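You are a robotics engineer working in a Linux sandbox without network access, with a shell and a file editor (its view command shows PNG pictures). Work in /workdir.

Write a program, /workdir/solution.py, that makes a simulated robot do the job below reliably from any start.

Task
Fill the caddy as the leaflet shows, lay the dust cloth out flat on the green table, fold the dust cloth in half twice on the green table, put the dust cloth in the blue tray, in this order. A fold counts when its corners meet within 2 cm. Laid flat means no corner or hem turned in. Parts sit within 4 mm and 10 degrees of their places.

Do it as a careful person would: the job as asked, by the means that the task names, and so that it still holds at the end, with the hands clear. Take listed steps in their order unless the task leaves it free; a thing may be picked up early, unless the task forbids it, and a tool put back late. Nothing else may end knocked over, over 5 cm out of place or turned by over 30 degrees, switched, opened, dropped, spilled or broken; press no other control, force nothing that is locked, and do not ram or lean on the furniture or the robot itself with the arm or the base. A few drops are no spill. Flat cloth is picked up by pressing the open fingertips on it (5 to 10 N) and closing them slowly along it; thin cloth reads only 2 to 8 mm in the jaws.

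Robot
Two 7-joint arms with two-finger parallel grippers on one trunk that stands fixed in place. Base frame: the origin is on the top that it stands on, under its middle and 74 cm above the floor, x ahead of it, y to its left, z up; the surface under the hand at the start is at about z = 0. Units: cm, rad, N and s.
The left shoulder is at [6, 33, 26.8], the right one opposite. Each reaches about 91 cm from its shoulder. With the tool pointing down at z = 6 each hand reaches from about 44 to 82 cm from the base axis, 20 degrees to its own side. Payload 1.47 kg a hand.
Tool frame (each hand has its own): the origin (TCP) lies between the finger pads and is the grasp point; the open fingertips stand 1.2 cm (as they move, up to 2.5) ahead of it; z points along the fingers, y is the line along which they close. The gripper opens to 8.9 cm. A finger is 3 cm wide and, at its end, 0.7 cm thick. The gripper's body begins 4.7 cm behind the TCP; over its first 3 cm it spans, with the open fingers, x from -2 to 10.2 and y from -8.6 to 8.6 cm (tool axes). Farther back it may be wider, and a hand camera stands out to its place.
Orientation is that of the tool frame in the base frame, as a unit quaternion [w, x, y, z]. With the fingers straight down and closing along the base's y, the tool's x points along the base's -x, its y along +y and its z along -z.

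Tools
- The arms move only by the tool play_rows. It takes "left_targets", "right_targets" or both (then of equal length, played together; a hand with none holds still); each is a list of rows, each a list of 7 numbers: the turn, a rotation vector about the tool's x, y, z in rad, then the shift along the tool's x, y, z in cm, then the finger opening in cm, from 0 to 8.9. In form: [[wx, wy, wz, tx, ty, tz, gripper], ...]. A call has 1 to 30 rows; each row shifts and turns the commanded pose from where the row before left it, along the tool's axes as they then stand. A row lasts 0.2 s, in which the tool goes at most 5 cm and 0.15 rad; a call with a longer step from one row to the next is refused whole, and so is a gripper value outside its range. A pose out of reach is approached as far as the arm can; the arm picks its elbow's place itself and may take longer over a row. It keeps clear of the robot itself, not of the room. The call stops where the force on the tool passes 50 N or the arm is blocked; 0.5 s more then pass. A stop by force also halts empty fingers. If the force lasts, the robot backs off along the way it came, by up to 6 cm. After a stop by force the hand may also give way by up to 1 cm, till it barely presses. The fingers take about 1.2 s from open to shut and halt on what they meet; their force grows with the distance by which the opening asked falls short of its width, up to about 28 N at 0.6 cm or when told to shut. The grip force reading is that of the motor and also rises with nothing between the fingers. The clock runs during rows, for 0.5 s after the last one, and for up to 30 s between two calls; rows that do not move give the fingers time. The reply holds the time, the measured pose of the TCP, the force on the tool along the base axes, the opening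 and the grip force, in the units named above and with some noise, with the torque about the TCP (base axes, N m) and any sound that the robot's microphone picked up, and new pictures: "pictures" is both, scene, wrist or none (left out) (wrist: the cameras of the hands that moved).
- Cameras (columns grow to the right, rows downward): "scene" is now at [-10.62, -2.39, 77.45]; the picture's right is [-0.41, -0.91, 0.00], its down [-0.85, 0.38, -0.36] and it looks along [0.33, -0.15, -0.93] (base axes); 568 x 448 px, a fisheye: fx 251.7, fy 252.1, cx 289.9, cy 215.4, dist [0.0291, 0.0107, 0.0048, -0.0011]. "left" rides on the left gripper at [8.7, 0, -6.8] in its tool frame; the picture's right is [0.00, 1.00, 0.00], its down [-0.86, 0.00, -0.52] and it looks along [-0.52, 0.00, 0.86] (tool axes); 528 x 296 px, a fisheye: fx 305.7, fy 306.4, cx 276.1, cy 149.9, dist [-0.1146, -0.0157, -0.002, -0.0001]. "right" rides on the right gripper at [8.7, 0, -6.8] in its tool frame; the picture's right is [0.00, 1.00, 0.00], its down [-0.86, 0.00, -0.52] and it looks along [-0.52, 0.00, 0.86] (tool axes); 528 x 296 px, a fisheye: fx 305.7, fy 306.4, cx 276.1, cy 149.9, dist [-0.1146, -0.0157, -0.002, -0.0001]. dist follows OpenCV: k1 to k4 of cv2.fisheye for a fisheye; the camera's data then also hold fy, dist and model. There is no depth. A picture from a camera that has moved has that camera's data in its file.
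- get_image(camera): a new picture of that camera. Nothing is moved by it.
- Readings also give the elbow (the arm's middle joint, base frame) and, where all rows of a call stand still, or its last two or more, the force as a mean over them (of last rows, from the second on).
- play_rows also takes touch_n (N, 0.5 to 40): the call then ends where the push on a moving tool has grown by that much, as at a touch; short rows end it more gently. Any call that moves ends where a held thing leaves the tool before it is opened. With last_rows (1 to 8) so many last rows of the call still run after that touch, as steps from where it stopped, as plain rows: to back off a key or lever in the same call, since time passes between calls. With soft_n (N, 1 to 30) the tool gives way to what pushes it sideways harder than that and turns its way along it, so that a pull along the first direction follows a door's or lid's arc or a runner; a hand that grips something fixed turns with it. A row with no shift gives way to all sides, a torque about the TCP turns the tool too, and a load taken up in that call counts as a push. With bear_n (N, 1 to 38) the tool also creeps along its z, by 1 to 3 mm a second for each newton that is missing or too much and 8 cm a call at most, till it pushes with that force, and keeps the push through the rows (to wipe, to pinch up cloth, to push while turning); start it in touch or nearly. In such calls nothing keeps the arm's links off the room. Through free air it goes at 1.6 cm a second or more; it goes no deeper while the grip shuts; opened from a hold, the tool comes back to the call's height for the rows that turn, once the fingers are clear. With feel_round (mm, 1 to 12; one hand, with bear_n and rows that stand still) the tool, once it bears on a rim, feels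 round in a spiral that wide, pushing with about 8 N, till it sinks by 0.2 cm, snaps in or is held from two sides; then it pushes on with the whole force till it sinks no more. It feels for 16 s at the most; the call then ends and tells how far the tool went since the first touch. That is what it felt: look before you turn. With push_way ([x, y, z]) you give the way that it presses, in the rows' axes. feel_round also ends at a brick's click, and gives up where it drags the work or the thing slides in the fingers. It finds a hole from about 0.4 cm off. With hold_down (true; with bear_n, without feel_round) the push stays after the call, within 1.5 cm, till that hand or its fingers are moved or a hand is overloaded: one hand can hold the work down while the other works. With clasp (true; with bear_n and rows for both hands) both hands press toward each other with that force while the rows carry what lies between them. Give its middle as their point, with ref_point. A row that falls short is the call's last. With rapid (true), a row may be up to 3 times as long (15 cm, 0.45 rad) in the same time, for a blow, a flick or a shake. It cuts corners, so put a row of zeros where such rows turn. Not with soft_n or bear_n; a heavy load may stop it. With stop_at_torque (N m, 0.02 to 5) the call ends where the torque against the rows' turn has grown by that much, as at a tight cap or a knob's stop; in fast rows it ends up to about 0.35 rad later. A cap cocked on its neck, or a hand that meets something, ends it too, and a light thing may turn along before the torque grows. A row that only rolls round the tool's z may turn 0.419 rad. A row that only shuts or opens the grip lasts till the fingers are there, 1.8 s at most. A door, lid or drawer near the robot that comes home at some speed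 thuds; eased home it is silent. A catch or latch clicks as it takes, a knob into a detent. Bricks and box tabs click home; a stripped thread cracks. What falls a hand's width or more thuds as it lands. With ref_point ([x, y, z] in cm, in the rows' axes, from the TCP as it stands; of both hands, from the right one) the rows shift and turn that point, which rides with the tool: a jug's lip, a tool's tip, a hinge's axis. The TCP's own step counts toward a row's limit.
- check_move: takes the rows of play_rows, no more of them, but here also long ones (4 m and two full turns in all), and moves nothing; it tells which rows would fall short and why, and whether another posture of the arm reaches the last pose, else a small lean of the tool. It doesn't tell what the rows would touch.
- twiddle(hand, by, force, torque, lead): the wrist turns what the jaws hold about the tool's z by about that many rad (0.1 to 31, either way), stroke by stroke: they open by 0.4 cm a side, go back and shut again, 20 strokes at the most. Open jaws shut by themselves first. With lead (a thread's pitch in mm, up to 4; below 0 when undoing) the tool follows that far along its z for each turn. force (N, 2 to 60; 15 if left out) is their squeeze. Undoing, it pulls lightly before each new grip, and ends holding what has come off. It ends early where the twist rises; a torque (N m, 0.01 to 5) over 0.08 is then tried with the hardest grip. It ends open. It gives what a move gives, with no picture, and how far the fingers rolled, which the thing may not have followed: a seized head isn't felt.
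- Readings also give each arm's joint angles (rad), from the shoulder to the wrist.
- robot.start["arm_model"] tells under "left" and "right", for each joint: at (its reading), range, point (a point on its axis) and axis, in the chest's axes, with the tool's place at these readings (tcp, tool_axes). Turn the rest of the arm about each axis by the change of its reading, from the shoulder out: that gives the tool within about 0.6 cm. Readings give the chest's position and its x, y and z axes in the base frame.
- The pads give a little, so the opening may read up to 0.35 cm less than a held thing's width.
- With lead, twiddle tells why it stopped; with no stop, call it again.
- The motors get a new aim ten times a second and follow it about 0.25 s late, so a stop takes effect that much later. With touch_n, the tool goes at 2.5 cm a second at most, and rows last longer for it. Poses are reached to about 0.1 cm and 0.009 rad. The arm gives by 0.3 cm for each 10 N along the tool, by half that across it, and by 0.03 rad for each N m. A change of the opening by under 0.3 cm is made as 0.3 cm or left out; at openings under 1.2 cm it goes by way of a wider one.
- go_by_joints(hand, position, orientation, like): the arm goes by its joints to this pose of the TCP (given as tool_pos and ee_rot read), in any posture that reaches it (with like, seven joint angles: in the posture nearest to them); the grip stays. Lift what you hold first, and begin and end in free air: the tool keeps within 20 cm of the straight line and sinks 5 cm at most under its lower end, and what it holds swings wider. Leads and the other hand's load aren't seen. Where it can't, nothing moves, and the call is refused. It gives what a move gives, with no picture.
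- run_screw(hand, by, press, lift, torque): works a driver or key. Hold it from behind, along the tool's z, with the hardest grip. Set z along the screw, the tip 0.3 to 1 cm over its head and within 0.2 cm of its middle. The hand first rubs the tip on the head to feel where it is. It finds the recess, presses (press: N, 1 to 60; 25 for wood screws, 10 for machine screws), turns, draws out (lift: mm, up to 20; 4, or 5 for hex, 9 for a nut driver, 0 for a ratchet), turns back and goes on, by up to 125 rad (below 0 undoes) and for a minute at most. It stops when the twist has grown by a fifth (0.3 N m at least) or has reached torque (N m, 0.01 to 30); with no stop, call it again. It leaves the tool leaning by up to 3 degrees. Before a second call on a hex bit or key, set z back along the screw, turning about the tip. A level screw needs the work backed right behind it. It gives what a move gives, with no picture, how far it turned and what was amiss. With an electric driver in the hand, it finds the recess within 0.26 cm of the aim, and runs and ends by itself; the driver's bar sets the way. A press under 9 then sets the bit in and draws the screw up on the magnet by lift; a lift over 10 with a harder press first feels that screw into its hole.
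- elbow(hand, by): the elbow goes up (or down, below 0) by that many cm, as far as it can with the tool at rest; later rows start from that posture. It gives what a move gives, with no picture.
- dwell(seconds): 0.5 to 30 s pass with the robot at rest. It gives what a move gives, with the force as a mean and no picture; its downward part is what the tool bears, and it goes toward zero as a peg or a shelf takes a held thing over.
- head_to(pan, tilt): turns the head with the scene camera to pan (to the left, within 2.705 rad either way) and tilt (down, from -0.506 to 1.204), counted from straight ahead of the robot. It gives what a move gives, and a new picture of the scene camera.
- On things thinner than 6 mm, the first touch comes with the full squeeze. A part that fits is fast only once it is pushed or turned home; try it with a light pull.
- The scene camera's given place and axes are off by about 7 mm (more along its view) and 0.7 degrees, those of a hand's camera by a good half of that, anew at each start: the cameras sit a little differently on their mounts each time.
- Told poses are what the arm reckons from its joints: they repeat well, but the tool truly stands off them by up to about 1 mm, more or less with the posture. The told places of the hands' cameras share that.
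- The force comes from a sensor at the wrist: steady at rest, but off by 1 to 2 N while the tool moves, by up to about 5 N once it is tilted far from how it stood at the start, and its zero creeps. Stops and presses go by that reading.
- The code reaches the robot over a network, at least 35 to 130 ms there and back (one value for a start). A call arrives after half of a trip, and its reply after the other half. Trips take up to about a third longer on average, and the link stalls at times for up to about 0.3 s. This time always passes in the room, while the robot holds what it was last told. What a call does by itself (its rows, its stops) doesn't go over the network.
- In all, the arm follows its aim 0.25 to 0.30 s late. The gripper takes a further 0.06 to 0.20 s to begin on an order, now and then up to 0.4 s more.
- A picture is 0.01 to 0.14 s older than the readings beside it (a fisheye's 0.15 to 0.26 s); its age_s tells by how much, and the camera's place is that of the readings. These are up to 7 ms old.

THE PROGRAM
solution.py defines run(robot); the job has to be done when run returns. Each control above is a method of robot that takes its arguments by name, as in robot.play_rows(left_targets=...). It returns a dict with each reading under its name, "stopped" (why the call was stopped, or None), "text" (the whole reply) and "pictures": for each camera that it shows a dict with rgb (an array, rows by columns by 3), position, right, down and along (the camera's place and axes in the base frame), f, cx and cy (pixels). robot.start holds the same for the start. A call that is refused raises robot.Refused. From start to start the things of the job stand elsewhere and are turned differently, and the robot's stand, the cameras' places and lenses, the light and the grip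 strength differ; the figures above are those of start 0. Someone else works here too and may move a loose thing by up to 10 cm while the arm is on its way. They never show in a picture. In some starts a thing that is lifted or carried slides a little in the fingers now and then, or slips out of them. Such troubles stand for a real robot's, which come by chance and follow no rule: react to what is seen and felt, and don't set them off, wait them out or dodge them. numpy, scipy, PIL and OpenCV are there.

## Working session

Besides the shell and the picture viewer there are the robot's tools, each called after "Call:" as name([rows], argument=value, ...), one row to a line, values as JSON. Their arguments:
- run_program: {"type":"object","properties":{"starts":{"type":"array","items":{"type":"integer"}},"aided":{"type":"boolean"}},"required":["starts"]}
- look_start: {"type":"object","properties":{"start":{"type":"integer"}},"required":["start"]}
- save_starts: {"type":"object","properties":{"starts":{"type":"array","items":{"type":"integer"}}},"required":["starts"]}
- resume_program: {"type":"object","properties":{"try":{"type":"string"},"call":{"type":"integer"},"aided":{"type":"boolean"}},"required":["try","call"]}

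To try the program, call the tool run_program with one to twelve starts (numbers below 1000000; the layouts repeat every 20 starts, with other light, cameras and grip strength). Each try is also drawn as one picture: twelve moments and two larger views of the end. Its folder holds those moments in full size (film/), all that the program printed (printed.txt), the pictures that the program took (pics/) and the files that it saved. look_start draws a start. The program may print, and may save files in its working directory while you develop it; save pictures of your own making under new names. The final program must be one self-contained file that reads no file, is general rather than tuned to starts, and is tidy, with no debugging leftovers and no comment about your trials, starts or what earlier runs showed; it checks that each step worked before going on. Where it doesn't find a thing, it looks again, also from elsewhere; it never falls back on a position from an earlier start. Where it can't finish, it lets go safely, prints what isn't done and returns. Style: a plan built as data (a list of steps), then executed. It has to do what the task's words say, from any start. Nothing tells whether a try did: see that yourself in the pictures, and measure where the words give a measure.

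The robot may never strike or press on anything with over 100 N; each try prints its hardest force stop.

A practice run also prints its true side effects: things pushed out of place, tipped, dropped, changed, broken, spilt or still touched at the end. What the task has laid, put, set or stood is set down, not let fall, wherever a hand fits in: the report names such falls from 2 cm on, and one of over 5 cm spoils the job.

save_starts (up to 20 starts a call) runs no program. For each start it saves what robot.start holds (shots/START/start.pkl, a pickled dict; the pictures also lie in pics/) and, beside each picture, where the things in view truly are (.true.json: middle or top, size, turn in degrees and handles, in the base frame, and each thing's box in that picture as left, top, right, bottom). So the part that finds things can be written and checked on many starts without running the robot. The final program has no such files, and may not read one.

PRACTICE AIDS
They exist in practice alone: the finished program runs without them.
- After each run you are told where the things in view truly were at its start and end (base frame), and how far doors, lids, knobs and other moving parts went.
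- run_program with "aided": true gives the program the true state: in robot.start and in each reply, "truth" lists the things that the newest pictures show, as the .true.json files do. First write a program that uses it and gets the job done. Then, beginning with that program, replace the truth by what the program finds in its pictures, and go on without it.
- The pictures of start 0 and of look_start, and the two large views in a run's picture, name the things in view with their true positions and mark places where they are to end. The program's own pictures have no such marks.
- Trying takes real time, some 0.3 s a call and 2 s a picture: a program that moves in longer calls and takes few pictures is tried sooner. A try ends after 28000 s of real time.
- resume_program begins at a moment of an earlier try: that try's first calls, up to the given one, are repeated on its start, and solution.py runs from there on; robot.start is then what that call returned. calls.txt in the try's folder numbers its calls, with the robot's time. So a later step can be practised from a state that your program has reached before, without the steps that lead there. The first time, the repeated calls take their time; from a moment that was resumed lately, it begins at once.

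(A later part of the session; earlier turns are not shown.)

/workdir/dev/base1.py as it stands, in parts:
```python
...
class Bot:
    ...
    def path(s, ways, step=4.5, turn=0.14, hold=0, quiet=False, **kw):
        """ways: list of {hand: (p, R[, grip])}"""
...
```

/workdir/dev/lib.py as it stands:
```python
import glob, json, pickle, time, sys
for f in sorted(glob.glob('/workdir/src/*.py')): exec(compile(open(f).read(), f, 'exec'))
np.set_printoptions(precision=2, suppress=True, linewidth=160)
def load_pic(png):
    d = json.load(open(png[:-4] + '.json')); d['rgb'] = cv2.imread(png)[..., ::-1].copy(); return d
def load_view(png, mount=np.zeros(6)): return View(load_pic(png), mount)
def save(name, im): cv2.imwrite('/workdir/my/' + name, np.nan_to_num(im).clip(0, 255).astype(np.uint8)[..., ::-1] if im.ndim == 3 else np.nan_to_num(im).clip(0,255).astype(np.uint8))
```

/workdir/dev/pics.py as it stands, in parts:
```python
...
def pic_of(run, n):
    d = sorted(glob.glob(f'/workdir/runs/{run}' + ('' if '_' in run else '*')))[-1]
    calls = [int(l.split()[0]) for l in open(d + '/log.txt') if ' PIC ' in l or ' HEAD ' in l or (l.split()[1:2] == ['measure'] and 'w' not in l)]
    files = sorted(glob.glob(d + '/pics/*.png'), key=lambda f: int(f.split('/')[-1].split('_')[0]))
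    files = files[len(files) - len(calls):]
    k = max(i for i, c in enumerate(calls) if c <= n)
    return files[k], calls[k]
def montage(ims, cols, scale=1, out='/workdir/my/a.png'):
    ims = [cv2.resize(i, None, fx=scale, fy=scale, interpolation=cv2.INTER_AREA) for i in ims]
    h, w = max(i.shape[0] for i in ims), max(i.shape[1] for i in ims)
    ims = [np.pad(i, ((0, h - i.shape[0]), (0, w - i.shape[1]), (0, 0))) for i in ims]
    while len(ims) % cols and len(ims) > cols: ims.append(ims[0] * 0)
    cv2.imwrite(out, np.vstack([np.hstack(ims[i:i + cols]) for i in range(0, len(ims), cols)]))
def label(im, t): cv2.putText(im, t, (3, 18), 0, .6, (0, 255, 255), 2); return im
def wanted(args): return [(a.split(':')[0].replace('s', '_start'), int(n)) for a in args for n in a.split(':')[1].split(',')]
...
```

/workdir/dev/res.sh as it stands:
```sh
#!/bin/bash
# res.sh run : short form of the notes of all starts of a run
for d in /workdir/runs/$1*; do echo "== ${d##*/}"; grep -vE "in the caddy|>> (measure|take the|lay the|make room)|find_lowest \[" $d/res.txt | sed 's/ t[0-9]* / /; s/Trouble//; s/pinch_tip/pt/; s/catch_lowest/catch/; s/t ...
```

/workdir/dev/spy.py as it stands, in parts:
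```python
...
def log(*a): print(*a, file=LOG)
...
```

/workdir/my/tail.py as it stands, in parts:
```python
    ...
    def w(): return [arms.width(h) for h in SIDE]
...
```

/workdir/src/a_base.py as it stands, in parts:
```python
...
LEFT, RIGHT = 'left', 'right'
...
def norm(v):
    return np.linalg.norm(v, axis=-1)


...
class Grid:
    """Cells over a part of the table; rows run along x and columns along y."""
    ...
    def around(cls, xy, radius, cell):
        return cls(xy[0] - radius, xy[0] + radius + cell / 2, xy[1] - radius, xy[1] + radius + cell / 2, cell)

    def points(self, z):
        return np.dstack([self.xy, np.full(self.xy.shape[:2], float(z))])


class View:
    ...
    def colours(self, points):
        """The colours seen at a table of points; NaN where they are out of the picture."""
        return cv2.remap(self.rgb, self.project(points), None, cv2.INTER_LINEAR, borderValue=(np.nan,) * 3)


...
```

Call:
run_program(starts=[106,101,104,107,110,116], aided=true)

```text
start 106: the program ran to its end; ended at 1388 s after 641 calls; force stops 0; side effects: none; picture: runs/064_start106/film.png
truly, at the start (base frame, cm): touch-up caddy middle [21.1, -56.6, 2.7], turned 92.0 degrees; green paint sample middle [29.3, -76.5, 3.0], turned -38.0 degrees; blue paint sample middle [34.5, -64.3, 3.0], turned -23.0 degrees; yellow paint sample middle [38.5, -74.9, 3.0], turned 95.0 degrees; small tape roll middle [34.3, -44.5, 1.2], turned -70.0 degrees; round sash brush middle [41.0, -58.0, 6.9], turned 90.0 degrees; dust cloth middle [29.9, -31.1, 2.2], its own corners [[35.0, -19.1, 0.1], [25.2, -20.6, 0.1], [21.4, -27.0, 0.1], [31.0, -39.4, 0.1]], 24% lying open; green table top [19.0, -25.0, 0.0], turned 90.0 degrees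; blue tray top [26.4, 14.4, 0.4], turned 95.0 degrees; leaflet middle [1.4, -72.0, 13.3], turned 93.0 degrees; blue tray middle [26.4, 14.4, 1.8], turned 95.0 degrees
truly, at the end (base frame, cm): touch-up caddy middle [21.1, -56.6, 2.7], turned 92.0 degrees; green paint sample middle [29.3, -76.5, 3.0], turned -38.0 degrees; blue paint sample middle [34.5, -64.3, 3.0], turned -23.0 degrees; yellow paint sample middle [38.5, -74.9, 3.0], turned 95.0 degrees; small tape roll middle [34.3, -44.5, 1.2], turned -70.0 degrees; round sash brush middle [41.0, -58.0, 6.9], turned 90.0 degrees; dust cloth middle [26.0, 15.8, 0.7], its own corners [[16.4, 7.2, 0.7], [16.2, 7.1, 0.5], [15.5, 8.2, 0.5], [16.1, 7.7, 1.2]], 27% lying open; green table top [19.0, -25.0, 0.0], turned 90.0 degrees; blue tray top [26.5, 14.5, 0.4], turned 95.0 degrees; blue tray middle [26.5, 14.5, 1.8], turned 95.0 degrees; leaflet middle [1.4, -72.0, 13.3], turned 93.0 degrees
1 troubles; The job is done.

start 101: the program ran to its end; ended at 968 s after 422 calls; force stops 0; side effects: none; picture: runs/064_start101/film.png
truly, at the start (base frame, cm): touch-up caddy middle [33.1, -88.0, 2.7], turned 171.0 degrees; green paint sample middle [25.6, -62.1, 3.0], turned -79.0 degrees; blue paint sample middle [43.1, -71.7, 3.0], turned -43.0 degrees; yellow paint sample middle [39.4, -44.3, 3.0], turned 11.0 degrees; small tape roll middle [29.7, -75.8, 1.2], turned 169.0 degrees; round sash brush middle [46.0, -63.0, 6.9], turned 90.0 degrees; dust cloth middle [31.5, -35.2, 2.2], its own corners [[32.9, -22.0, 1.4], [24.6, -28.2, 0.1], [23.1, -34.3, 0.1], [38.1, -42.5, 1.0]], 23% lying open; green table top [24.0, -30.0, 0.0], turned 90.0 degrees; blue tray top [26.1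, 8.8, 0.4], turned 77.0 degrees; leaflet middle [7.5, -67.5, 13.3], turned 85.0 degrees; blue tray middle [26.1, 8.8, 1.8], turned 77.0 degrees
truly, at the end (base frame, cm): touch-up caddy middle [33.1, -88.0, 2.7], turned 171.0 degrees; green paint sample middle [25.6, -62.1, 3.0], turned -79.0 degrees; blue paint sample middle [43.1, -71.7, 3.0], turned -43.0 degrees; yellow paint sample middle [39.4, -44.3, 3.0], turned 11.0 degrees; small tape roll middle [29.7, -75.8, 1.2], turned 169.0 degrees; round sash brush middle [46.0, -63.0, 6.9], turned 90.0 degrees; dust cloth middle [25.9, 10.3, 0.8], its own corners [[13.5, 5.5, 0.5], [14.3, 6.4, 1.7], [14.0, 5.4, 0.8], [13.7, 5.3, 0.6]], 27% lying open; green table top [24.0, -30.0, 0.0], turned 90.0 degrees; blue tray top [26.2, 8.8, 0.4], turned 77.0 degrees; leaflet middle [7.5, -67.5, 13.3], turned 85.0 degrees; blue tray middle [26.2, 8.8, 1.8], turned 77.0 degrees
0 troubles; The job is done.

start 104: the program ran to its end; ended at 1117 s after 509 calls; force stops 0; side effects: none; picture: runs/064_start104/film.png
truly, at the start (base frame, cm): touch-up caddy middle [34.8, -80.1, 2.7], turned 93.0 degrees; green paint sample middle [49.0, -44.6, 3.0], turned 170.0 degrees; blue paint sample middle [53.4, -63.7, 3.0], turned -153.0 degrees; yellow paint sample middle [33.1, -64.0, 3.0], turned 54.0 degrees; small tape roll middle [48.5, -78.6, 1.2], turned 94.0 degrees; round sash brush middle [46.0, -63.0, 6.9], turned 90.0 degrees; dust cloth middle [29.4, -34.5, 2.2], its own corners [[42.1, -25.5, 0.4], [29.1, -21.7, 0.1], [24.6, -26.8, 0.1], [29.5, -45.3, 0.3]], 24% lying open; green table top [24.0, -30.0, 0.0], turned 90.0 degrees; blue tray top [27.1, 10.3, 0.4], turned 77.0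 degrees; leaflet middle [13.8, -77.4, 13.3], turned 95.0 degrees; blue tray middle [27.1, 10.3, 1.8], turned 77.0 degrees
truly, at the end (base frame, cm): touch-up caddy middle [34.8, -80.1, 2.7], turned 93.0 degrees; green paint sample middle [49.0, -44.6, 3.0], turned 170.0 degrees; blue paint sample middle [53.4, -63.7, 3.0], turned -153.0 degrees; yellow paint sample middle [33.1, -64.0, 3.0], turned 54.0 degrees; small tape roll middle [48.5, -78.6, 1.2], turned 94.0 degrees; round sash brush middle [46.0, -63.0, 6.9], turned 90.0 degrees; dust cloth middle [26.9, 11.7, 0.8], its own corners [[14.4, 6.8, 0.9], [15.7, 7.2, 2.0], [15.1, 6.4, 1.3], [14.8, 6.3, 0.9]], 27% lying open; green table top [24.0, -30.0, 0.0], turned 90.0 degrees; blue tray top [27.0, 10.2, 0.4], turned 77.0 degrees; leaflet middle [13.8, -77.4, 13.3], turned 95.0 degrees; blue tray middle [27.0, 10.2, 1.8], turned 77.0 degrees
1 troubles; The job is done.

start 107: the program ran to its end; ended at 1378 s after 630 calls; force stops 0; side effects: none; picture: runs/064_start107/film.png
truly, at the start (base frame, cm): touch-up caddy middle [23.6, -55.1, 2.7], turned -85.0 degrees; green paint sample middle [45.5, -75.7, 3.0], turned -117.0 degrees; blue paint sample middle [49.7, -67.2, 3.0], turned -161.0 degrees; yellow paint sample middle [21.6, -72.1, 3.0], turned -140.0 degrees; small tape roll middle [37.4, -50.9, 1.2], turned -93.0 degrees; round sash brush middle [46.0, -53.0, 6.9], turned 90.0 degrees; dust cloth middle [31.4, -26.9, 1.9], its own corners [[36.5, -14.3, 0.4], [27.3, -16.1, 2.0], [23.9, -26.4, 2.2], [31.9, -34.7, 0.1]], 28% lying open; green table top [24.0, -20.0, 0.0], turned 90.0 degrees; blue tray top [28.4, 8.6, 0.4], turned 87.0 degrees; leaflet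 middle [5.1, -69.0, 13.3], turned 90.0 degrees; blue tray middle [28.4, 8.6, 1.8], turned 87.0 degrees
truly, at the end (base frame, cm): touch-up caddy middle [23.6, -55.1, 2.7], turned -85.0 degrees; green paint sample middle [45.5, -75.7, 3.0], turned -117.0 degrees; blue paint sample middle [49.7, -67.2, 3.0], turned -161.0 degrees; yellow paint sample middle [21.6, -72.1, 3.0], turned -140.0 degrees; small tape roll middle [37.4, -50.9, 1.2], turned -93.0 degrees; round sash brush middle [46.0, -53.0, 6.9], turned 90.0 degrees; dust cloth middle [28.3, 10.0, 0.8], its own corners [[17.0, 2.9, 0.5], [17.6, 3.5, 1.1], [17.6, 2.7, 0.8], [17.4, 2.7, 0.6]], 26% lying open; green table top [24.0, -20.0, 0.0], turned 90.0 degrees; blue tray top [28.5, 8.5, 0.4], turned 87.0 degrees; leaflet middle [5.1, -69.0, 13.3], turned 90.0 degrees; blue tray middle [28.5, 8.5, 1.8], turned 87.0 degrees
2 troubles; The job is done.

start 110: the program ran to its end; ended at 840 s after 369 calls; force stops 0; side effects: none; picture: runs/064_start110/film.png
truly, at the start (base frame, cm): touch-up caddy middle [27.3, -48.0, 2.7], turned 96.0 degrees; green paint sample middle [39.0, -49.1, 3.0], turned -105.0 degrees; blue paint sample middle [46.3, -72.8, 3.0], turned -58.0 degrees; yellow paint sample middle [33.4, -64.4, 3.0], turned 87.0 degrees; small tape roll middle [43.7, -61.7, 1.2], turned 149.0 degrees; round sash brush middle [46.0, -53.0, 6.9], turned 90.0 degrees; dust cloth middle [34.5, -18.2, 2.1], its own corners [[37.0, -5.5, 0.9], [27.9, -11.2, 0.1], [26.8, -15.7, 0.3], [40.7, -27.5, 0.1]], 26% lying open; green table top [24.0, -20.0, 0.0], turned 90.0 degrees; blue tray top [26.6, 12.0, 0.4], turned 88.0 degrees; leaflet middle [5.1, -69.0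, 13.3], turned 90.0 degrees; blue tray middle [26.6, 12.0, 1.8], turned 88.0 degrees
truly, at the end (base frame, cm): touch-up caddy middle [27.3, -48.0, 2.7], turned 96.0 degrees; green paint sample middle [39.0, -49.1, 3.0], turned -105.0 degrees; blue paint sample middle [46.3, -72.8, 3.0], turned -58.0 degrees; yellow paint sample middle [33.4, -64.4, 3.0], turned 87.0 degrees; small tape roll middle [43.7, -61.7, 1.2], turned 149.0 degrees; round sash brush middle [46.0, -53.0, 6.9], turned 90.0 degrees; dust cloth middle [26.3, 13.7, 0.8], its own corners [[14.9, 6.5, 0.5], [15.6, 6.9, 1.2], [15.6, 6.6, 0.9], [15.5, 6.3, 0.6]], 27% lying open; green table top [24.0, -20.0, 0.0], turned 90.0 degrees; blue tray top [26.7, 12.2, 0.4], turned 88.0 degrees; leaflet middle [5.1, -69.0, 13.3], turned 90.0 degrees; blue tray middle [26.7, 12.2, 1.8], turned 88.0 degrees
0 troubles; The job is done.

start 116: the program ran to its end; ended at 791 s after 350 calls; force stops 0; side effects: none; picture: runs/064_start116/film.png
truly, at the start (base frame, cm): touch-up caddy middle [40.8, -41.4, 2.7], turned 172.0 degrees; green paint sample middle [35.3, -60.4, 3.0], turned -166.0 degrees; blue paint sample middle [17.2, -43.3, 3.0], turned -70.0 degrees; yellow paint sample middle [40.8, -71.7, 3.0], turned 167.0 degrees; small tape roll middle [22.9, -62.9, 1.2], turned 73.0 degrees; round sash brush middle [46.0, -53.0, 6.9], turned 90.0 degrees; dust cloth middle [27.5, -17.3, 2.3], its own corners [[34.5, -6.6, 0.2], [23.1, -8.9, 0.1], [20.9, -11.8, 0.1], [25.7, -27.4, 0.2]], 22% lying open; green table top [24.0, -20.0, 0.0], turned 90.0 degrees; blue tray top [25.4, 12.3, 0.4], turned 79.0 degrees; leaflet middle [5.1, -69.0, 13.3], turned 90.0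 degrees; blue tray middle [25.4, 12.3, 1.8], turned 79.0 degrees
truly, at the end (base frame, cm): touch-up caddy middle [40.8, -41.4, 2.7], turned 172.0 degrees; green paint sample middle [35.3, -60.4, 3.0], turned -166.0 degrees; blue paint sample middle [17.2, -43.3, 3.0], turned -70.0 degrees; yellow paint sample middle [40.8, -71.7, 3.0], turned 167.0 degrees; small tape roll middle [22.9, -62.9, 1.2], turned 73.0 degrees; round sash brush middle [46.0, -53.0, 6.9], turned 90.0 degrees; dust cloth middle [25.3, 13.4, 0.8], its own corners [[13.6, 7.7, 0.5], [13.1, 8.7, 1.2], [13.6, 7.8, 0.8], [13.7, 7.6, 0.6]], 26% lying open; green table top [24.0, -20.0, 0.0], turned 90.0 degrees; blue tray top [25.4, 12.4, 0.4], turned 80.0 degrees; leaflet middle [5.1, -69.0, 13.3], turned 90.0 degrees; blue tray middle [25.4, 12.4, 1.8], turned 80.0 degrees
0 troubles; The job is done.
```

```bash
cd /workdir; dev/res.sh 064 | sed 's/| n[0-9]* GRIP/\nGRIP/g; s/mid \[[^]]*\] //' | cut -c1-330
```

```text
== 064_start101
n26 find_edges 54.0 41.8 home [26.1  8.9 77. ] | n67 pt R ok w 0.44 | n81 catch L w 0.32 | n102 catch R w 0.44 | n104 stretch ok 45.6 w [0.28, 0.44] | n125 catch L w 0.32 | n127 stretch ok 42.7 w [0.32, 0.44] | n143 lowest? z22 | n156 catch R w 0.2 | n158 stretch ok 49.7 w [0.32, 0.2] | n167 covered NO | n172 pt R ok w 0.28 | n1
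n182 M NO way 5.4 28.3 x 44.1 flaw 1.8 T [27.9, 25.5, 45.4, 39.8, 48.3, 52.1] open 0.9 top 2.0
n191 pt L ok w 0.24 | n197 pt R ok w 0.28 | n199 stretch ok 38.0 w [0.24, 0.28] | 
n215 M ok way -0.3 31.0 x 44.8 flaw 0.7 T [30.7, 31.2, 44.3, 44.9, 54.4, 54.2] open 1.0 top 0.9
n215 >> fold the cloth in half
n218 M ok way -0.3 31.0 x 44.9 flaw 0.6 T [30.7, 31.2, 44.3, 44.9, 54.4, 54.2] open 1.0 top 0.9
n230 M ok way 0.1 31.1 x 22.0 flaw 0.7 T [30.3, 31.3, 1.2, 0.4, 31.3, 30.3] open 0.52 top 1.2
n230 >> fold the cloth in half again
n241 grip_at_edge [0.32, 0.32] | n246 free_end [50.1 -0.2] -0.4 | 
n251 M ok way 0.1 15.1 x 21.9 flaw 0.4 T [1.4, 0.7, 1.3, 0.7, 0.3, 1.4] open 0.26 top 2.0
n251 >> put the cloth in the tray
n263 GRIP 2.7 new low [56.3 -1.2] w [0.44, 0.72] gap 0.6 
GRIP 2.7 old low [56.6 -1.1] w [1.2, 0.56] [0.72, 0.6] gap 4.0 | 
n282 M ok way 3.2 15.1 x 21.9 flaw 0.6 T [1.6, 0.3, 1.4, 0.2, 0.3, 1.7] open 0.26 top 1.7
n294 GRIP 2.2 new low [55.7 -1.3] w [0.52, 0.48] gap 0.9 
GRIP 2.2 old low [56.1 -1. ] w [1.76, 0.48] [1.72, 0.72] [1.48, 0.48] [0.44, 0.48] gap 0.7 | 
n314 M ok way 2.0 15.1 x 21.9 flaw 0.5 T [1.6, 0.2, 1.3, 0.2, 0.4, 1.5] open 0.26 top 1.7
n329 GRIP 3.2 new low [55.9 -3.2] w [1.44, 0.84] [1.44, 0.8] [1.4, 0.76] [1.48, 0.72] gap 3.6 | 
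n339 M ok way 1.9 15.1 x 21.8 flaw 0.4 T [1.9, 1.3, 1.1, 0.2, 1.4, 1.9] open 0.26 top 1.6
n354 GRIP 2.7 new low [55.6 -1.7] w [1.72, 0.48] [1.68, 0.76] [1.64, 0.52] [0.48, 0.48] gap 0.7 | 
n364 M ok way 0.1 15.1 x 21.9 flaw 0.4 T [1.6, 0.5, 1.3, 0.2, 0.6, 1.6] open 0.26 top 1.5
n389 grip_at_edge [0.44, 0.52] | 
n397 M ok way 0.8 21.6 x 14.6 flaw 0.3 T [1.6, 0.5, 1.3, 0.2, 0.6, 1.7] open 0.26 top 2.2
n397 >> slide the tray back to its place
== 064_start104
n29 find_edges 54.0 41.9 home [27.  10.3 77. ] | n70 pt R ok w 0.32 | n84 catch L w 0.28 | n103 catch R w 0.21 | n105 stretch ok 52.0 w [0.28, 0.21] | n113 covered ok | n131 catch R w 0.21 | n133 stretch ok 52.0 w [0.28, 0.21] | n157 catch L w 0.23 | n159 stretch ok 52.0 w [0.23, 0.21] | n168 covered NO | n173 pt R ok w 0.23 | n
n182 M NO way 28.4 20.6 x 44.4 flaw 7.1 T [27.9, 25.7, 41.4, 39.6, 53.0, 17.7] open 0.62 top 4.3
n184 !! ('the cloth has not come open') @ lay_flat>lay_outward
n220 lowest? z32 | n233 catch L w 0.23 | n252 catch R w 0.16 | n254 stretch ok 52.0 w [0.21, 0.16] | n262 covered NO | n267 pt L ok w 0.28 | n269 stretch ok 40.9 w [0.28, 0.16] | 
n277 M NO way -1.9 30.2 x 43.9 flaw 1.8 T [29.9, 30.8, 44.9, 42.2, 54.7, 51.4] open 0.96 top 1.5
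n286 pt L ok w 0.21 | n292 pt R ok w 0.23 | n294 stretch ok 38.8 w [0.16, 0.23] | 
n311 M ok way 0.8 30.8 x 44.7 flaw 0.7 T [30.9, 31.1, 44.4, 44.5, 54.9, 53.5] open 1.0 top 0.9
n311 >> fold the cloth in half
n314 M ok way 0.7 30.9 x 44.8 flaw 0.7 T [30.9, 31.1, 44.4, 44.5, 54.9, 53.5] open 1.0 top 0.9
n326 M ok way -0.3 31.1 x 22.0 flaw 0.6 T [30.6, 31.3, 1.5, 0.7, 31.7, 30.2] open 0.52 top 1.5
n326 >> fold the cloth in half again
n337 grip_at_edge [0.32, 0.32] | n342 free_end [50.2 -0.5] -0.5 | 
n347 M ok way 0.6 15.0 x 22.0 flaw 0.4 T [2.1, 0.5, 1.6, 0.8, 0.8, 1.4] open 0.26 top 1.9
n347 >> put the cloth in the tray
n359 GRIP 2.7 new low [56.2 -1.6] w [0.39, 0.48] gap 0.8 
GRIP 2.7 old low [56.2 -1.6] w [0.76, 0.55] gap 1.2 | 
n377 M ok way 1.2 15.0 x 21.9 flaw 0.4 T [1.7, 0.6, 1.5, 0.3, 0.4, 1.7] open 0.26 top 1.9
n389 GRIP 2.2 new low [56.1 -1. ] w [0.48, 0.44] gap 0.8 
GRIP 2.2 old low [56.2 -1.1] w [1.77, 0.6] [0.48, 0.6] gap 1.1 | 
n407 M ok way 3.1 15.0 x 21.9 flaw 0.5 T [1.7, 0.7, 1.5, 0.5, 0.3, 1.7] open 0.26 top 1.8
n420 GRIP 3.2 new low [56.2 -2.7] w [0.76, 1.45] [0.69, 0.76] gap 4.1 | 
n430 M ok way -5.5 15.1 x 22.0 flaw 0.3 T [2.5, 1.4, 1.0, 0.5, 1.6, 2.3] open 0.27 top 2.3
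n442 GRIP 2.7 new low [55.7 -1.6] w [0.44, 0.53] gap 1.0 | 
n452 M ok way 0.3 15.1 x 21.9 flaw 0.3 T [1.7, 0.5, 1.1, 0.5, 0.8, 1.6] open 0.27 top 1.6
n476 grip_at_edge [0.44, 0.53] | 
n484 M ok way 1.6 21.6 x 14.6 flaw 0.4 T [1.9, 0.7, 1.2, 0.7, 1.1, 1.8] open 0.26 top 2.1
n484 >> slide the tray back to its place
== 064_start106
n25 find_edges 49.0 46.7 home [26.4 14.4 95.3] | n67 pt R ok w 0.21 | n77 lowest? z7 | n90 catch L w 0.15 | n109 catch R w 0.21 | n111 stretch ok 51.8 w [0.15, 0.21] | n120 covered NO | n132 pt R ok w 0.21 | n134 stretch ok 40.5 w [0.15, 0.21] | 
n142 M NO way 2.7 30.2 x 43.9 flaw 2.3 T [26.8, 30.2, 45.3, 44.3, 52.2, 54.0] open 0.96 top 2.8
n151 pt L ok w 0.24 | n152 pt R NO w 5.55 | n158 pt R ok w 0.24 | n160 stretch ok 41.0 w [0.21, 0.24] | 
n176 M NO way -0.2 31.0 x 44.7 flaw 1.1 T [31.3, 29.8, 44.8, 43.2, 54.9, 52.2] open 1.0 top 1.0
n184 pt L ok w 0.24 | n190 pt R ok w 0.24 | n192 stretch ok 39.1 w [0.24, 0.24] | 
n208 M NO way 0.8 31.2 x 45.0 flaw 1.2 T [31.3, 29.7, 44.5, 43.7, 54.9, 52.2] open 1.0 top 1.0
n217 pt L ok w 0.24 | n223 pt R ok w 0.24 | n225 stretch ok 39.1 w [0.24, 0.24] | 
n241 M NO way 0.1 31.1 x 44.9 flaw 1.3 T [31.3, 29.7, 44.6, 43.7, 55.1, 52.3] open 1.0 top 1.0
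n241 !! ('the cloth does not lie flat') @ lay_flat
n277 lowest? z32 | n290 catch L w 0.33 | n310 catch R w 0.21 | n312 stretch ok 51.8 w [0.33, 0.21] | n321 covered NO | n327 pt R ok w 0.24 | n329 stretch ok 38.5 w [0.33, 0.24] | 
n337 M NO way 3.9 27.9 x 43.3 flaw 2.6 T [20.6, 26.4, 41.4, 45.3, 47.5, 50.7] open 0.86 top 3.4
n346 pt L ok w 0.24 | n352 pt R ok w 0.27 | n354 stretch ok 37.5 w [0.24, 0.27] | 
n371 M NO way 3.8 30.9 x 44.7 flaw 1.4 T [27.9, 31.1, 42.7, 44.4, 53.8, 51.3] open 1.0 top 1.1
n380 pt L ok w 0.24 | n386 pt R ok w 0.33 | n388 stretch ok 37.0 w [0.24, 0.27] | 
n405 M NO way 0.3 31.1 x 44.7 flaw 1.1 T [29.7, 31.1, 42.9, 44.2, 54.2, 52.1] open 1.0 top 0.8
n414 pt L ok w 0.24 | n420 pt R ok w 0.27 | n422 stretch ok 37.1 w [0.24, 0.24] | 
n439 M ok way 0.2 31.1 x 44.8 flaw 1.0 T [29.7, 31.1, 43.0, 44.5, 54.3, 52.2] open 1.0 top 0.8
n439 >> fold the cloth in half
n442 M ok way 0.3 31.2 x 44.8 flaw 1.0 T [29.7, 31.1, 43.0, 44.5, 54.3, 52.2] open 1.0 top 0.8
n454 M ok way -0.1 31.1 x 22.1 flaw 0.5 T [29.8, 30.7, 2.0, 0.4, 30.9, 29.7] open 0.5 top 1.2
n454 >> fold the cloth in half again
n465 grip_at_edge [0.33, 0.36] | n470 free_end [45.6 -0.5] -0.9 | 
n476 M ok way 0.3 15.3 x 22.1 flaw 0.5 T [2.1, 1.8, 1.8, 0.5, 1.3, 2.5] open 0.27 top 1.9
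n476 >> put the cloth in the tray
n488 GRIP 2.7 new low [51.2 -0.5] w [0.45, 0.69] gap 2.0 
GRIP 2.7 old low [51.4 -0.7] w [1.68, 1.56] [1.59, 0.72] [1.53, 0.45] [1.47, 0.45] gap 2.0 | 
n508 M ok way 0.6 15.2 x 22.0 flaw 0.5 T [0.2, 0.7, 1.1, 0.9, 1.2, 1.0] open 0.25 top 1.7
n520 GRIP 2.2 new low [51.6 -0.5] w [0.48, 0.6] gap 1.7 
GRIP 2.2 old low [51.7 -1.1] w [0.45, 0.63] gap 1.9 | 
n537 M ok way 1.5 15.3 x 22.0 flaw 0.4 T [0.2, 0.8, 1.0, 0.9, 1.2, 0.9] open 0.26 top 1.6
n551 GRIP 3.2 new low [51.8 -1.8] w [1.68, 0.48] [1.65, 0.51] [0.51, 0.51] gap 1.7 | 
n561 M ok way -0.8 15.3 x 22.1 flaw 0.5 T [0.2, 1.0, 1.0, 0.8, 1.1, 0.9] open 0.27 top 1.5
n573 GRIP 2.7 new low [51.3 -1.4] w [0.45, 0.6] gap 1.9 | 
n583 M ok way -1.8 15.3 x 21.9 flaw 0.5 T [0.2, 0.8, 1.0, 0.7, 1.1, 0.8] open 0.27 top 1.5
n617 grip_at_edge [0.45, 0.72] | 
n625 M ok way 1.1 21.6 x 14.9 flaw 0.7 T [0.3, 1.0, 1.3, 0.8, 1.4, 1.0] open 0.27 top 1.9
n625 >> slide the tray back to its place
== 064_start107
n25 find_edges 54.1 51.7 home [28.5  8.5 87.5] | n67 pt R ok w 0.32 | n94 catch L w 0.2 | n116 catch R w 0.2 | n118 stretch ok 51.9 w [0.2, 0.2] | n127 covered ok | n145 catch R w 0.16 | n147 stretch ok 52.0 w [0.2, 0.16] | n156 covered NO | n161 pt L ok w 0.24 | n163 stretch ok 40.2 w [0.24, 0.12] | 
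n171 M NO way 4.2 30.4 x 44.2 flaw 2.5 T [30.9, 27.5, 40.3, 45.5, 48.7, 54.7] open 0.97 top 1.9
n180 pt L ok w 0.24 | n193 pt R ok w 0.76 | n194 stretch NO 40.2 w [0.24, 0.0] | 
n194 !! ('the hands do not hold a long edge of the cloth') @ lay_flat>lay_outward
n236 catch L w 0.16 | n257 catch R w 0.2 | n259 stretch ok 51.9 w [0.16, 0.2] | n267 covered NO | n272 pt R ok w 0.28 | n274 stretch ok 38.5 w [0.2, 0.28] | 
n282 M NO way -6.8 25.4 x 38.6 flaw 11.6 T [26.7, 27.4, 41.1, 32.2, 14.4, 51.9] open 0.58 top 3.4
n284 !! ('the cloth has not come open') @ lay_flat>lay_outward
n325 catch L w 0.2 | n346 catch R w 0.2 | n348 stretch ok 52.0 w [0.2, 0.2] | n356 covered ok | n375 catch R w 0.2 | n377 stretch ok 51.9 w [0.2, 0.2] | n386 covered NO | n391 pt L ok w 0.32 | n393 stretch ok 41.9 w [0.32, 0.2] | 
n401 M NO way -1.8 30.6 x 44.5 flaw 2.3 T [30.2, 29.4, 45.1, 42.9, 54.6, 51.6] open 0.98 top 1.6
n410 pt L ok w 0.24 | n416 pt R ok w 0.24 | n418 stretch ok 37.9 w [0.24, 0.24] | 
n434 M ok way 1.0 31.0 x 44.9 flaw 0.6 T [31.0, 31.2, 44.6, 44.7, 54.9, 53.9] open 1.0 top 0.8
n434 >> fold the cloth in half
n437 M ok way 1.0 31.0 x 45.0 flaw 0.6 T [31.0, 31.2, 44.6, 44.7, 54.9, 53.9] open 1.0 top 0.8
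n449 M ok way 1.0 31.3 x 22.1 flaw 0.7 T [30.9, 31.4, 1.0, 0.8, 31.8, 30.5] open 0.53 top 1.0
n449 >> fold the cloth in half again
n460 grip_at_edge [0.28, 0.32] | n465 free_end [50.6 -0.7] -0.7 | 
n471 M ok way 0.8 15.1 x 22.1 flaw 0.5 T [1.0, 0.5, 1.0, 0.4, 0.6, 0.7] open 0.26 top 1.9
n471 >> put the cloth in the tray
n484 GRIP 2.7 new low [56.  -1.7] w [0.48, 1.16] [0.44, 0.64] gap 1.6 
GRIP 2.7 old low [55.8 -2.9] w [1.68, 0.72] [1.64, 0.76] [0.56, 0.8] gap 5.7 | 
n503 M ok way 6.6 15.1 x 22.1 flaw 0.6 T [1.4, 0.3, 1.0, 0.7, 0.5, 0.9] open 0.26 top 1.7
n515 GRIP 2.2 new low [55.6 -1.4] w [0.48, 0.48] gap 0.8 
GRIP 2.2 old low [55.6 -1.5] w [0.44, 1.8] [0.52, 1.76] [0.44, 1.72] [0.44, 0.6] gap 1.3 | 
n535 M ok way 2.0 15.1 x 22.0 flaw 0.5 T [0.9, 0.1, 0.9, 0.4, 0.5, 0.9] open 0.26 top 1.6
n547 GRIP 3.2 new low [55.5 -2.9] w [0.64, 0.92] gap 3.9 | 
n557 M ok way -5.4 15.1 x 22.1 flaw 0.4 T [1.0, 0.2, 0.9, 0.3, 0.5, 0.9] open 0.27 top 1.4
n569 GRIP 2.7 new low [55.6 -1.6] w [0.44, 0.48] gap 0.9 | 
n579 M ok way -1.2 15.1 x 22.0 flaw 0.3 T [1.0, 0.3, 1.0, 0.2, 0.5, 1.0] open 0.27 top 1.4
n605 grip_at_edge [0.48, 0.48] | 
n613 M ok way 0.9 21.6 x 14.5 flaw 0.2 T [1.1, 0.3, 0.9, 0.4, 0.7, 1.0] open 0.27 top 2.2
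n613 >> slide the tray back to its place
== 064_start110
n26 find_edges 54.0 51.8 home [26.6 12.  88.1] | n68 pt R ok w 0.29 | n82 catch L w 0.22 | n102 catch R w 0.25 | n104 stretch ok 51.7 w [0.22, 0.25] | n114 covered NO | n119 pt R ok w 0.25 | n121 stretch ok 39.3 w [0.22, 0.25] | 
n129 M NO way 1.4 30.2 x 44.3 flaw 2.7 T [26.8, 30.6, 45.6, 39.6, 47.7, 54.5] open 0.97 top 2.1
n138 pt L ok w 0.25 | n144 pt R ok w 0.25 | n146 stretch ok 37.8 w [0.25, 0.25] | 
n163 M ok way 4.6 30.9 x 44.8 flaw 0.6 T [30.9, 31.0, 44.7, 44.3, 54.1, 54.3] open 1.0 top 1.8
n163 >> fold the cloth in half
n166 M ok way 4.6 31.0 x 44.9 flaw 0.6 T [30.9, 31.0, 44.7, 44.3, 54.1, 54.3] open 1.0 top 1.8
n177 M ok way 1.0 31.0 x 22.1 flaw 0.6 T [30.9, 31.4, 0.6, 0.4, 31.2, 31.1] open 0.52 top 0.9
n177 >> fold the cloth in half again
n188 grip_at_edge [0.32, 0.29] | n193 free_end [50.3 -0.9] -1.0 | 
n199 M ok way -0.1 15.2 x 22.1 flaw 0.3 T [0.8, 0.4, 0.5, 0.5, 0.5, 0.4] open 0.26 top 1.7
n199 >> put the cloth in the tray
n211 GRIP 2.7 new low [56.1 -1.4] w [0.43, 0.43] gap 0.7 
GRIP 2.7 old low [56.1 -1.2] w [1.66, 1.76] [1.51, 1.73] [1.58, 1.8] [1.22, 1.73] gap 1.6 | 
n231 M ok way -2.6 15.0 x 22.1 flaw 0.6 T [1.0, 0.4, 0.7, 0.2, 0.4, 1.1] open 0.27 top 1.6
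n243 GRIP 2.2 new low [55.5 -1.3] w [0.43, 0.47] gap 0.7 
GRIP 2.2 old low [55.7 -0.8] w [1.76, 0.47] [1.73, 0.58] [0.5, 0.43] gap 0.6 | 
n262 M ok way 0.6 15.0 x 22.1 flaw 0.4 T [0.6, 0.5, 0.4, 0.4, 0.3, 0.8] open 0.27 top 1.5
n277 GRIP 3.2 new low [56.1 -2.5] w [1.44, 1.69] [1.48, 1.66] [1.51, 1.58] [1.44, 1.66] gap 2.5 | 
n287 M ok way -0.6 15.1 x 22.0 flaw 0.4 T [0.9, 0.4, 0.4, 0.6, 0.7, 0.7] open 0.27 top 1.4
n299 GRIP 2.7 new low [55.9 -1.4] w [0.47, 0.47] gap 0.7 | 
n309 M ok way 0.5 14.9 x 22.1 flaw 0.3 T [0.8, 0.2, 0.3, 0.4, 0.6, 0.5] open 0.28 top 1.5
n344 grip_at_edge [0.43, 0.47] | 
n352 M ok way 0.7 21.7 x 14.5 flaw 0.3 T [1.0, 0.4, 0.4, 0.8, 0.8, 0.8] open 0.26 top 2.1
n352 >> slide the tray back to its place
== 064_start116
n26 find_edges 54.0 51.8 home [25.4 12.3 79.6] | n68 pt R ok w 0.32 | n82 catch L w 0.23 | n102 catch R w 0.16 | n104 stretch ok 52.1 w [0.16, 0.16] | n114 covered NO | n119 pt R ok w 0.21 | n121 stretch ok 42.9 w [0.16, 0.16] | 
n129 M ok way 3.7 30.6 x 44.2 flaw 0.7 T [30.6, 30.4, 45.8, 44.5, 54.0, 54.9] open 0.99 top 0.9
n129 >> fold the cloth in half
n132 M ok way 3.8 30.6 x 44.2 flaw 0.8 T [30.6, 30.4, 45.8, 44.5, 54.0, 54.9] open 0.99 top 0.9
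n144 M ok way 0.8 30.8 x 21.9 flaw 0.3 T [31.0, 31.6, 0.7, 0.3, 31.3, 31.3] open 0.52 top 0.8
n144 >> fold the cloth in half again
n155 grip_at_edge [0.28, 0.28] | n160 free_end [50.1 -0.2] -0.5 | 
n167 M ok way 0.1 15.5 x 22.0 flaw 0.3 T [0.8, 0.9, 0.4, 0.2, 0.9, 0.7] open 0.26 top 1.8
n167 >> put the cloth in the tray
n179 GRIP 2.7 new low [56.1 -0.7] w [0.44, 0.44] gap 1.3 
GRIP 2.7 old low [56.2 -0.9] w [1.52, 0.53] [1.36, 0.48] [1.4, 0.48] [0.6, 0.48] gap 0.7 | 
n200 M ok way 3.3 15.0 x 22.0 flaw 0.2 T [0.7, 0.3, 0.6, 0.2, 0.5, 0.6] open 0.26 top 1.6
n212 GRIP 2.2 new low [55.9 -0.7] w [0.44, 0.48] gap 0.8 
GRIP 2.2 old low [56.1 -0.8] w [0.81, 0.48] gap 0.6 | 
n229 M ok way -1.5 15.0 x 22.0 flaw 0.2 T [0.7, 0.3, 0.6, 0.2, 0.4, 0.7] open 0.26 top 1.5
n243 GRIP 3.2 new low [55.8 -3.4] w [0.76, 1.45] [0.81, 0.97] gap 5.3 | 
n253 M ok way 0.5 15.1 x 21.9 flaw 0.3 T [0.7, 0.2, 0.6, 0.2, 0.2, 0.5] open 0.27 top 1.8
n267 GRIP 2.7 new low [56.1 -1.4] w [1.56, 0.44] [0.76, 0.44] gap 0.5 | 
n277 M ok way -2.1 15.0 x 21.9 flaw 0.2 T [0.9, 0.2, 0.6, 0.2, 0.3, 0.7] open 0.26 top 1.6
n317 grip_at_edge [1.47, 0.48] | 
n325 M ok way 0.8 21.6 x 14.4 flaw 0.4 T [1.3, 0.3, 1.1, 0.2, 0.3, 1.4] open 0.27 top 2.1
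n325 >> slide the tray back to its place
```

```bash
cd /workdir; cat > my/f7.py <<'E'
exec(open('/workdir/dev/lib.py').read())
sys.path.insert(0, '/workdir/dev'); import pics as P
import os
ims = []
for run, n in P.wanted(sys.argv[1:]):
    d = '/workdir/runs/' + run
    st = sorted(glob.glob(d + '/state_*.pkl'), key=lambda f: int(f.split('_')[-1][:-4])); _, S = pickle.load(open(st[-1], 'rb'))
    f, c = P.pic_of(run, n); w = [l.split() for l in open(d + '/log.txt') if l.startswith('%d ' % c)][0]
    C = np.array(eval(w[4])); v = load_view(f, S[0]['mount'][LEFT]); print(run, c, w[4])
    for k in range(4):
        g = Grid.around(C[k, :2] + 2 * (C.mean(0) - C[k])[:2] / norm((C.mean(0) - C[k])[:2]), 6, 0.06)
        im = np.nan_to_num(v.colours(g.points(0.2)))[::-1, ::-1, ::-1].astype(np.uint8).copy()
        q = ((g.xy[-1, -1] - C[k, :2]) / 0.06).astype(int); cv2.circle(im, (int(q[1]), int(q[0])), 2, (0, 0, 255), -1)
        ims.append(P.label(im, '%s %d c%d' % (run[-3:], c, k)))
P.montage(ims, 8)
E
python3 my/f7.py 064s101:215 064s104:311 064s107:434 064s110:163 064s106:176,241,371,439
```

```text
064_start101 215 [[20.9,-29.8,0.1],[51.6,-29.8,0.8],[52.4,14.5,0.3],[21.2,15.1,0.1]]
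064_start104 311 [[20.8,-29.7,0.3],[51.7,-28.9,0.9],[52.0,15.5,0.1],[20.9,14.8,0.5]]
064_start107 434 [[21.1,-27.2,0.2],[52.1,-26.3,0.1],[51.9,18.3,0.1],[20.7,17.5,0.2]]
064_start110 163 [[21.4,-22.3,0.1],[52.2,-20.4,0.1],[49.0,24.2,0.1],[18.1,21.8,1.8]]
064_start106 176 [[15.8,-28.7,0.1],[47.1,-28.6,0.1],[47.4,16.2,0.1],[17.6,14.5,0.1]]
064_start106 241 [[16.1,-29.2,0.1],[47.4,-28.5,0.1],[47.4,16.1,0.1],[17.7,14.5,0.1]]
064_start106 371 [[44.4,16.3,0.7],[16.7,13.0,0.1],[16.5,-29.7,0.1],[47.6,-28.0,0.1]]
064_start106 439 [[47.2,15.9,0.7],[17.5,14.3,0.1],[16.2,-28.7,0.1],[47.3,-28.6,0.1]]
```

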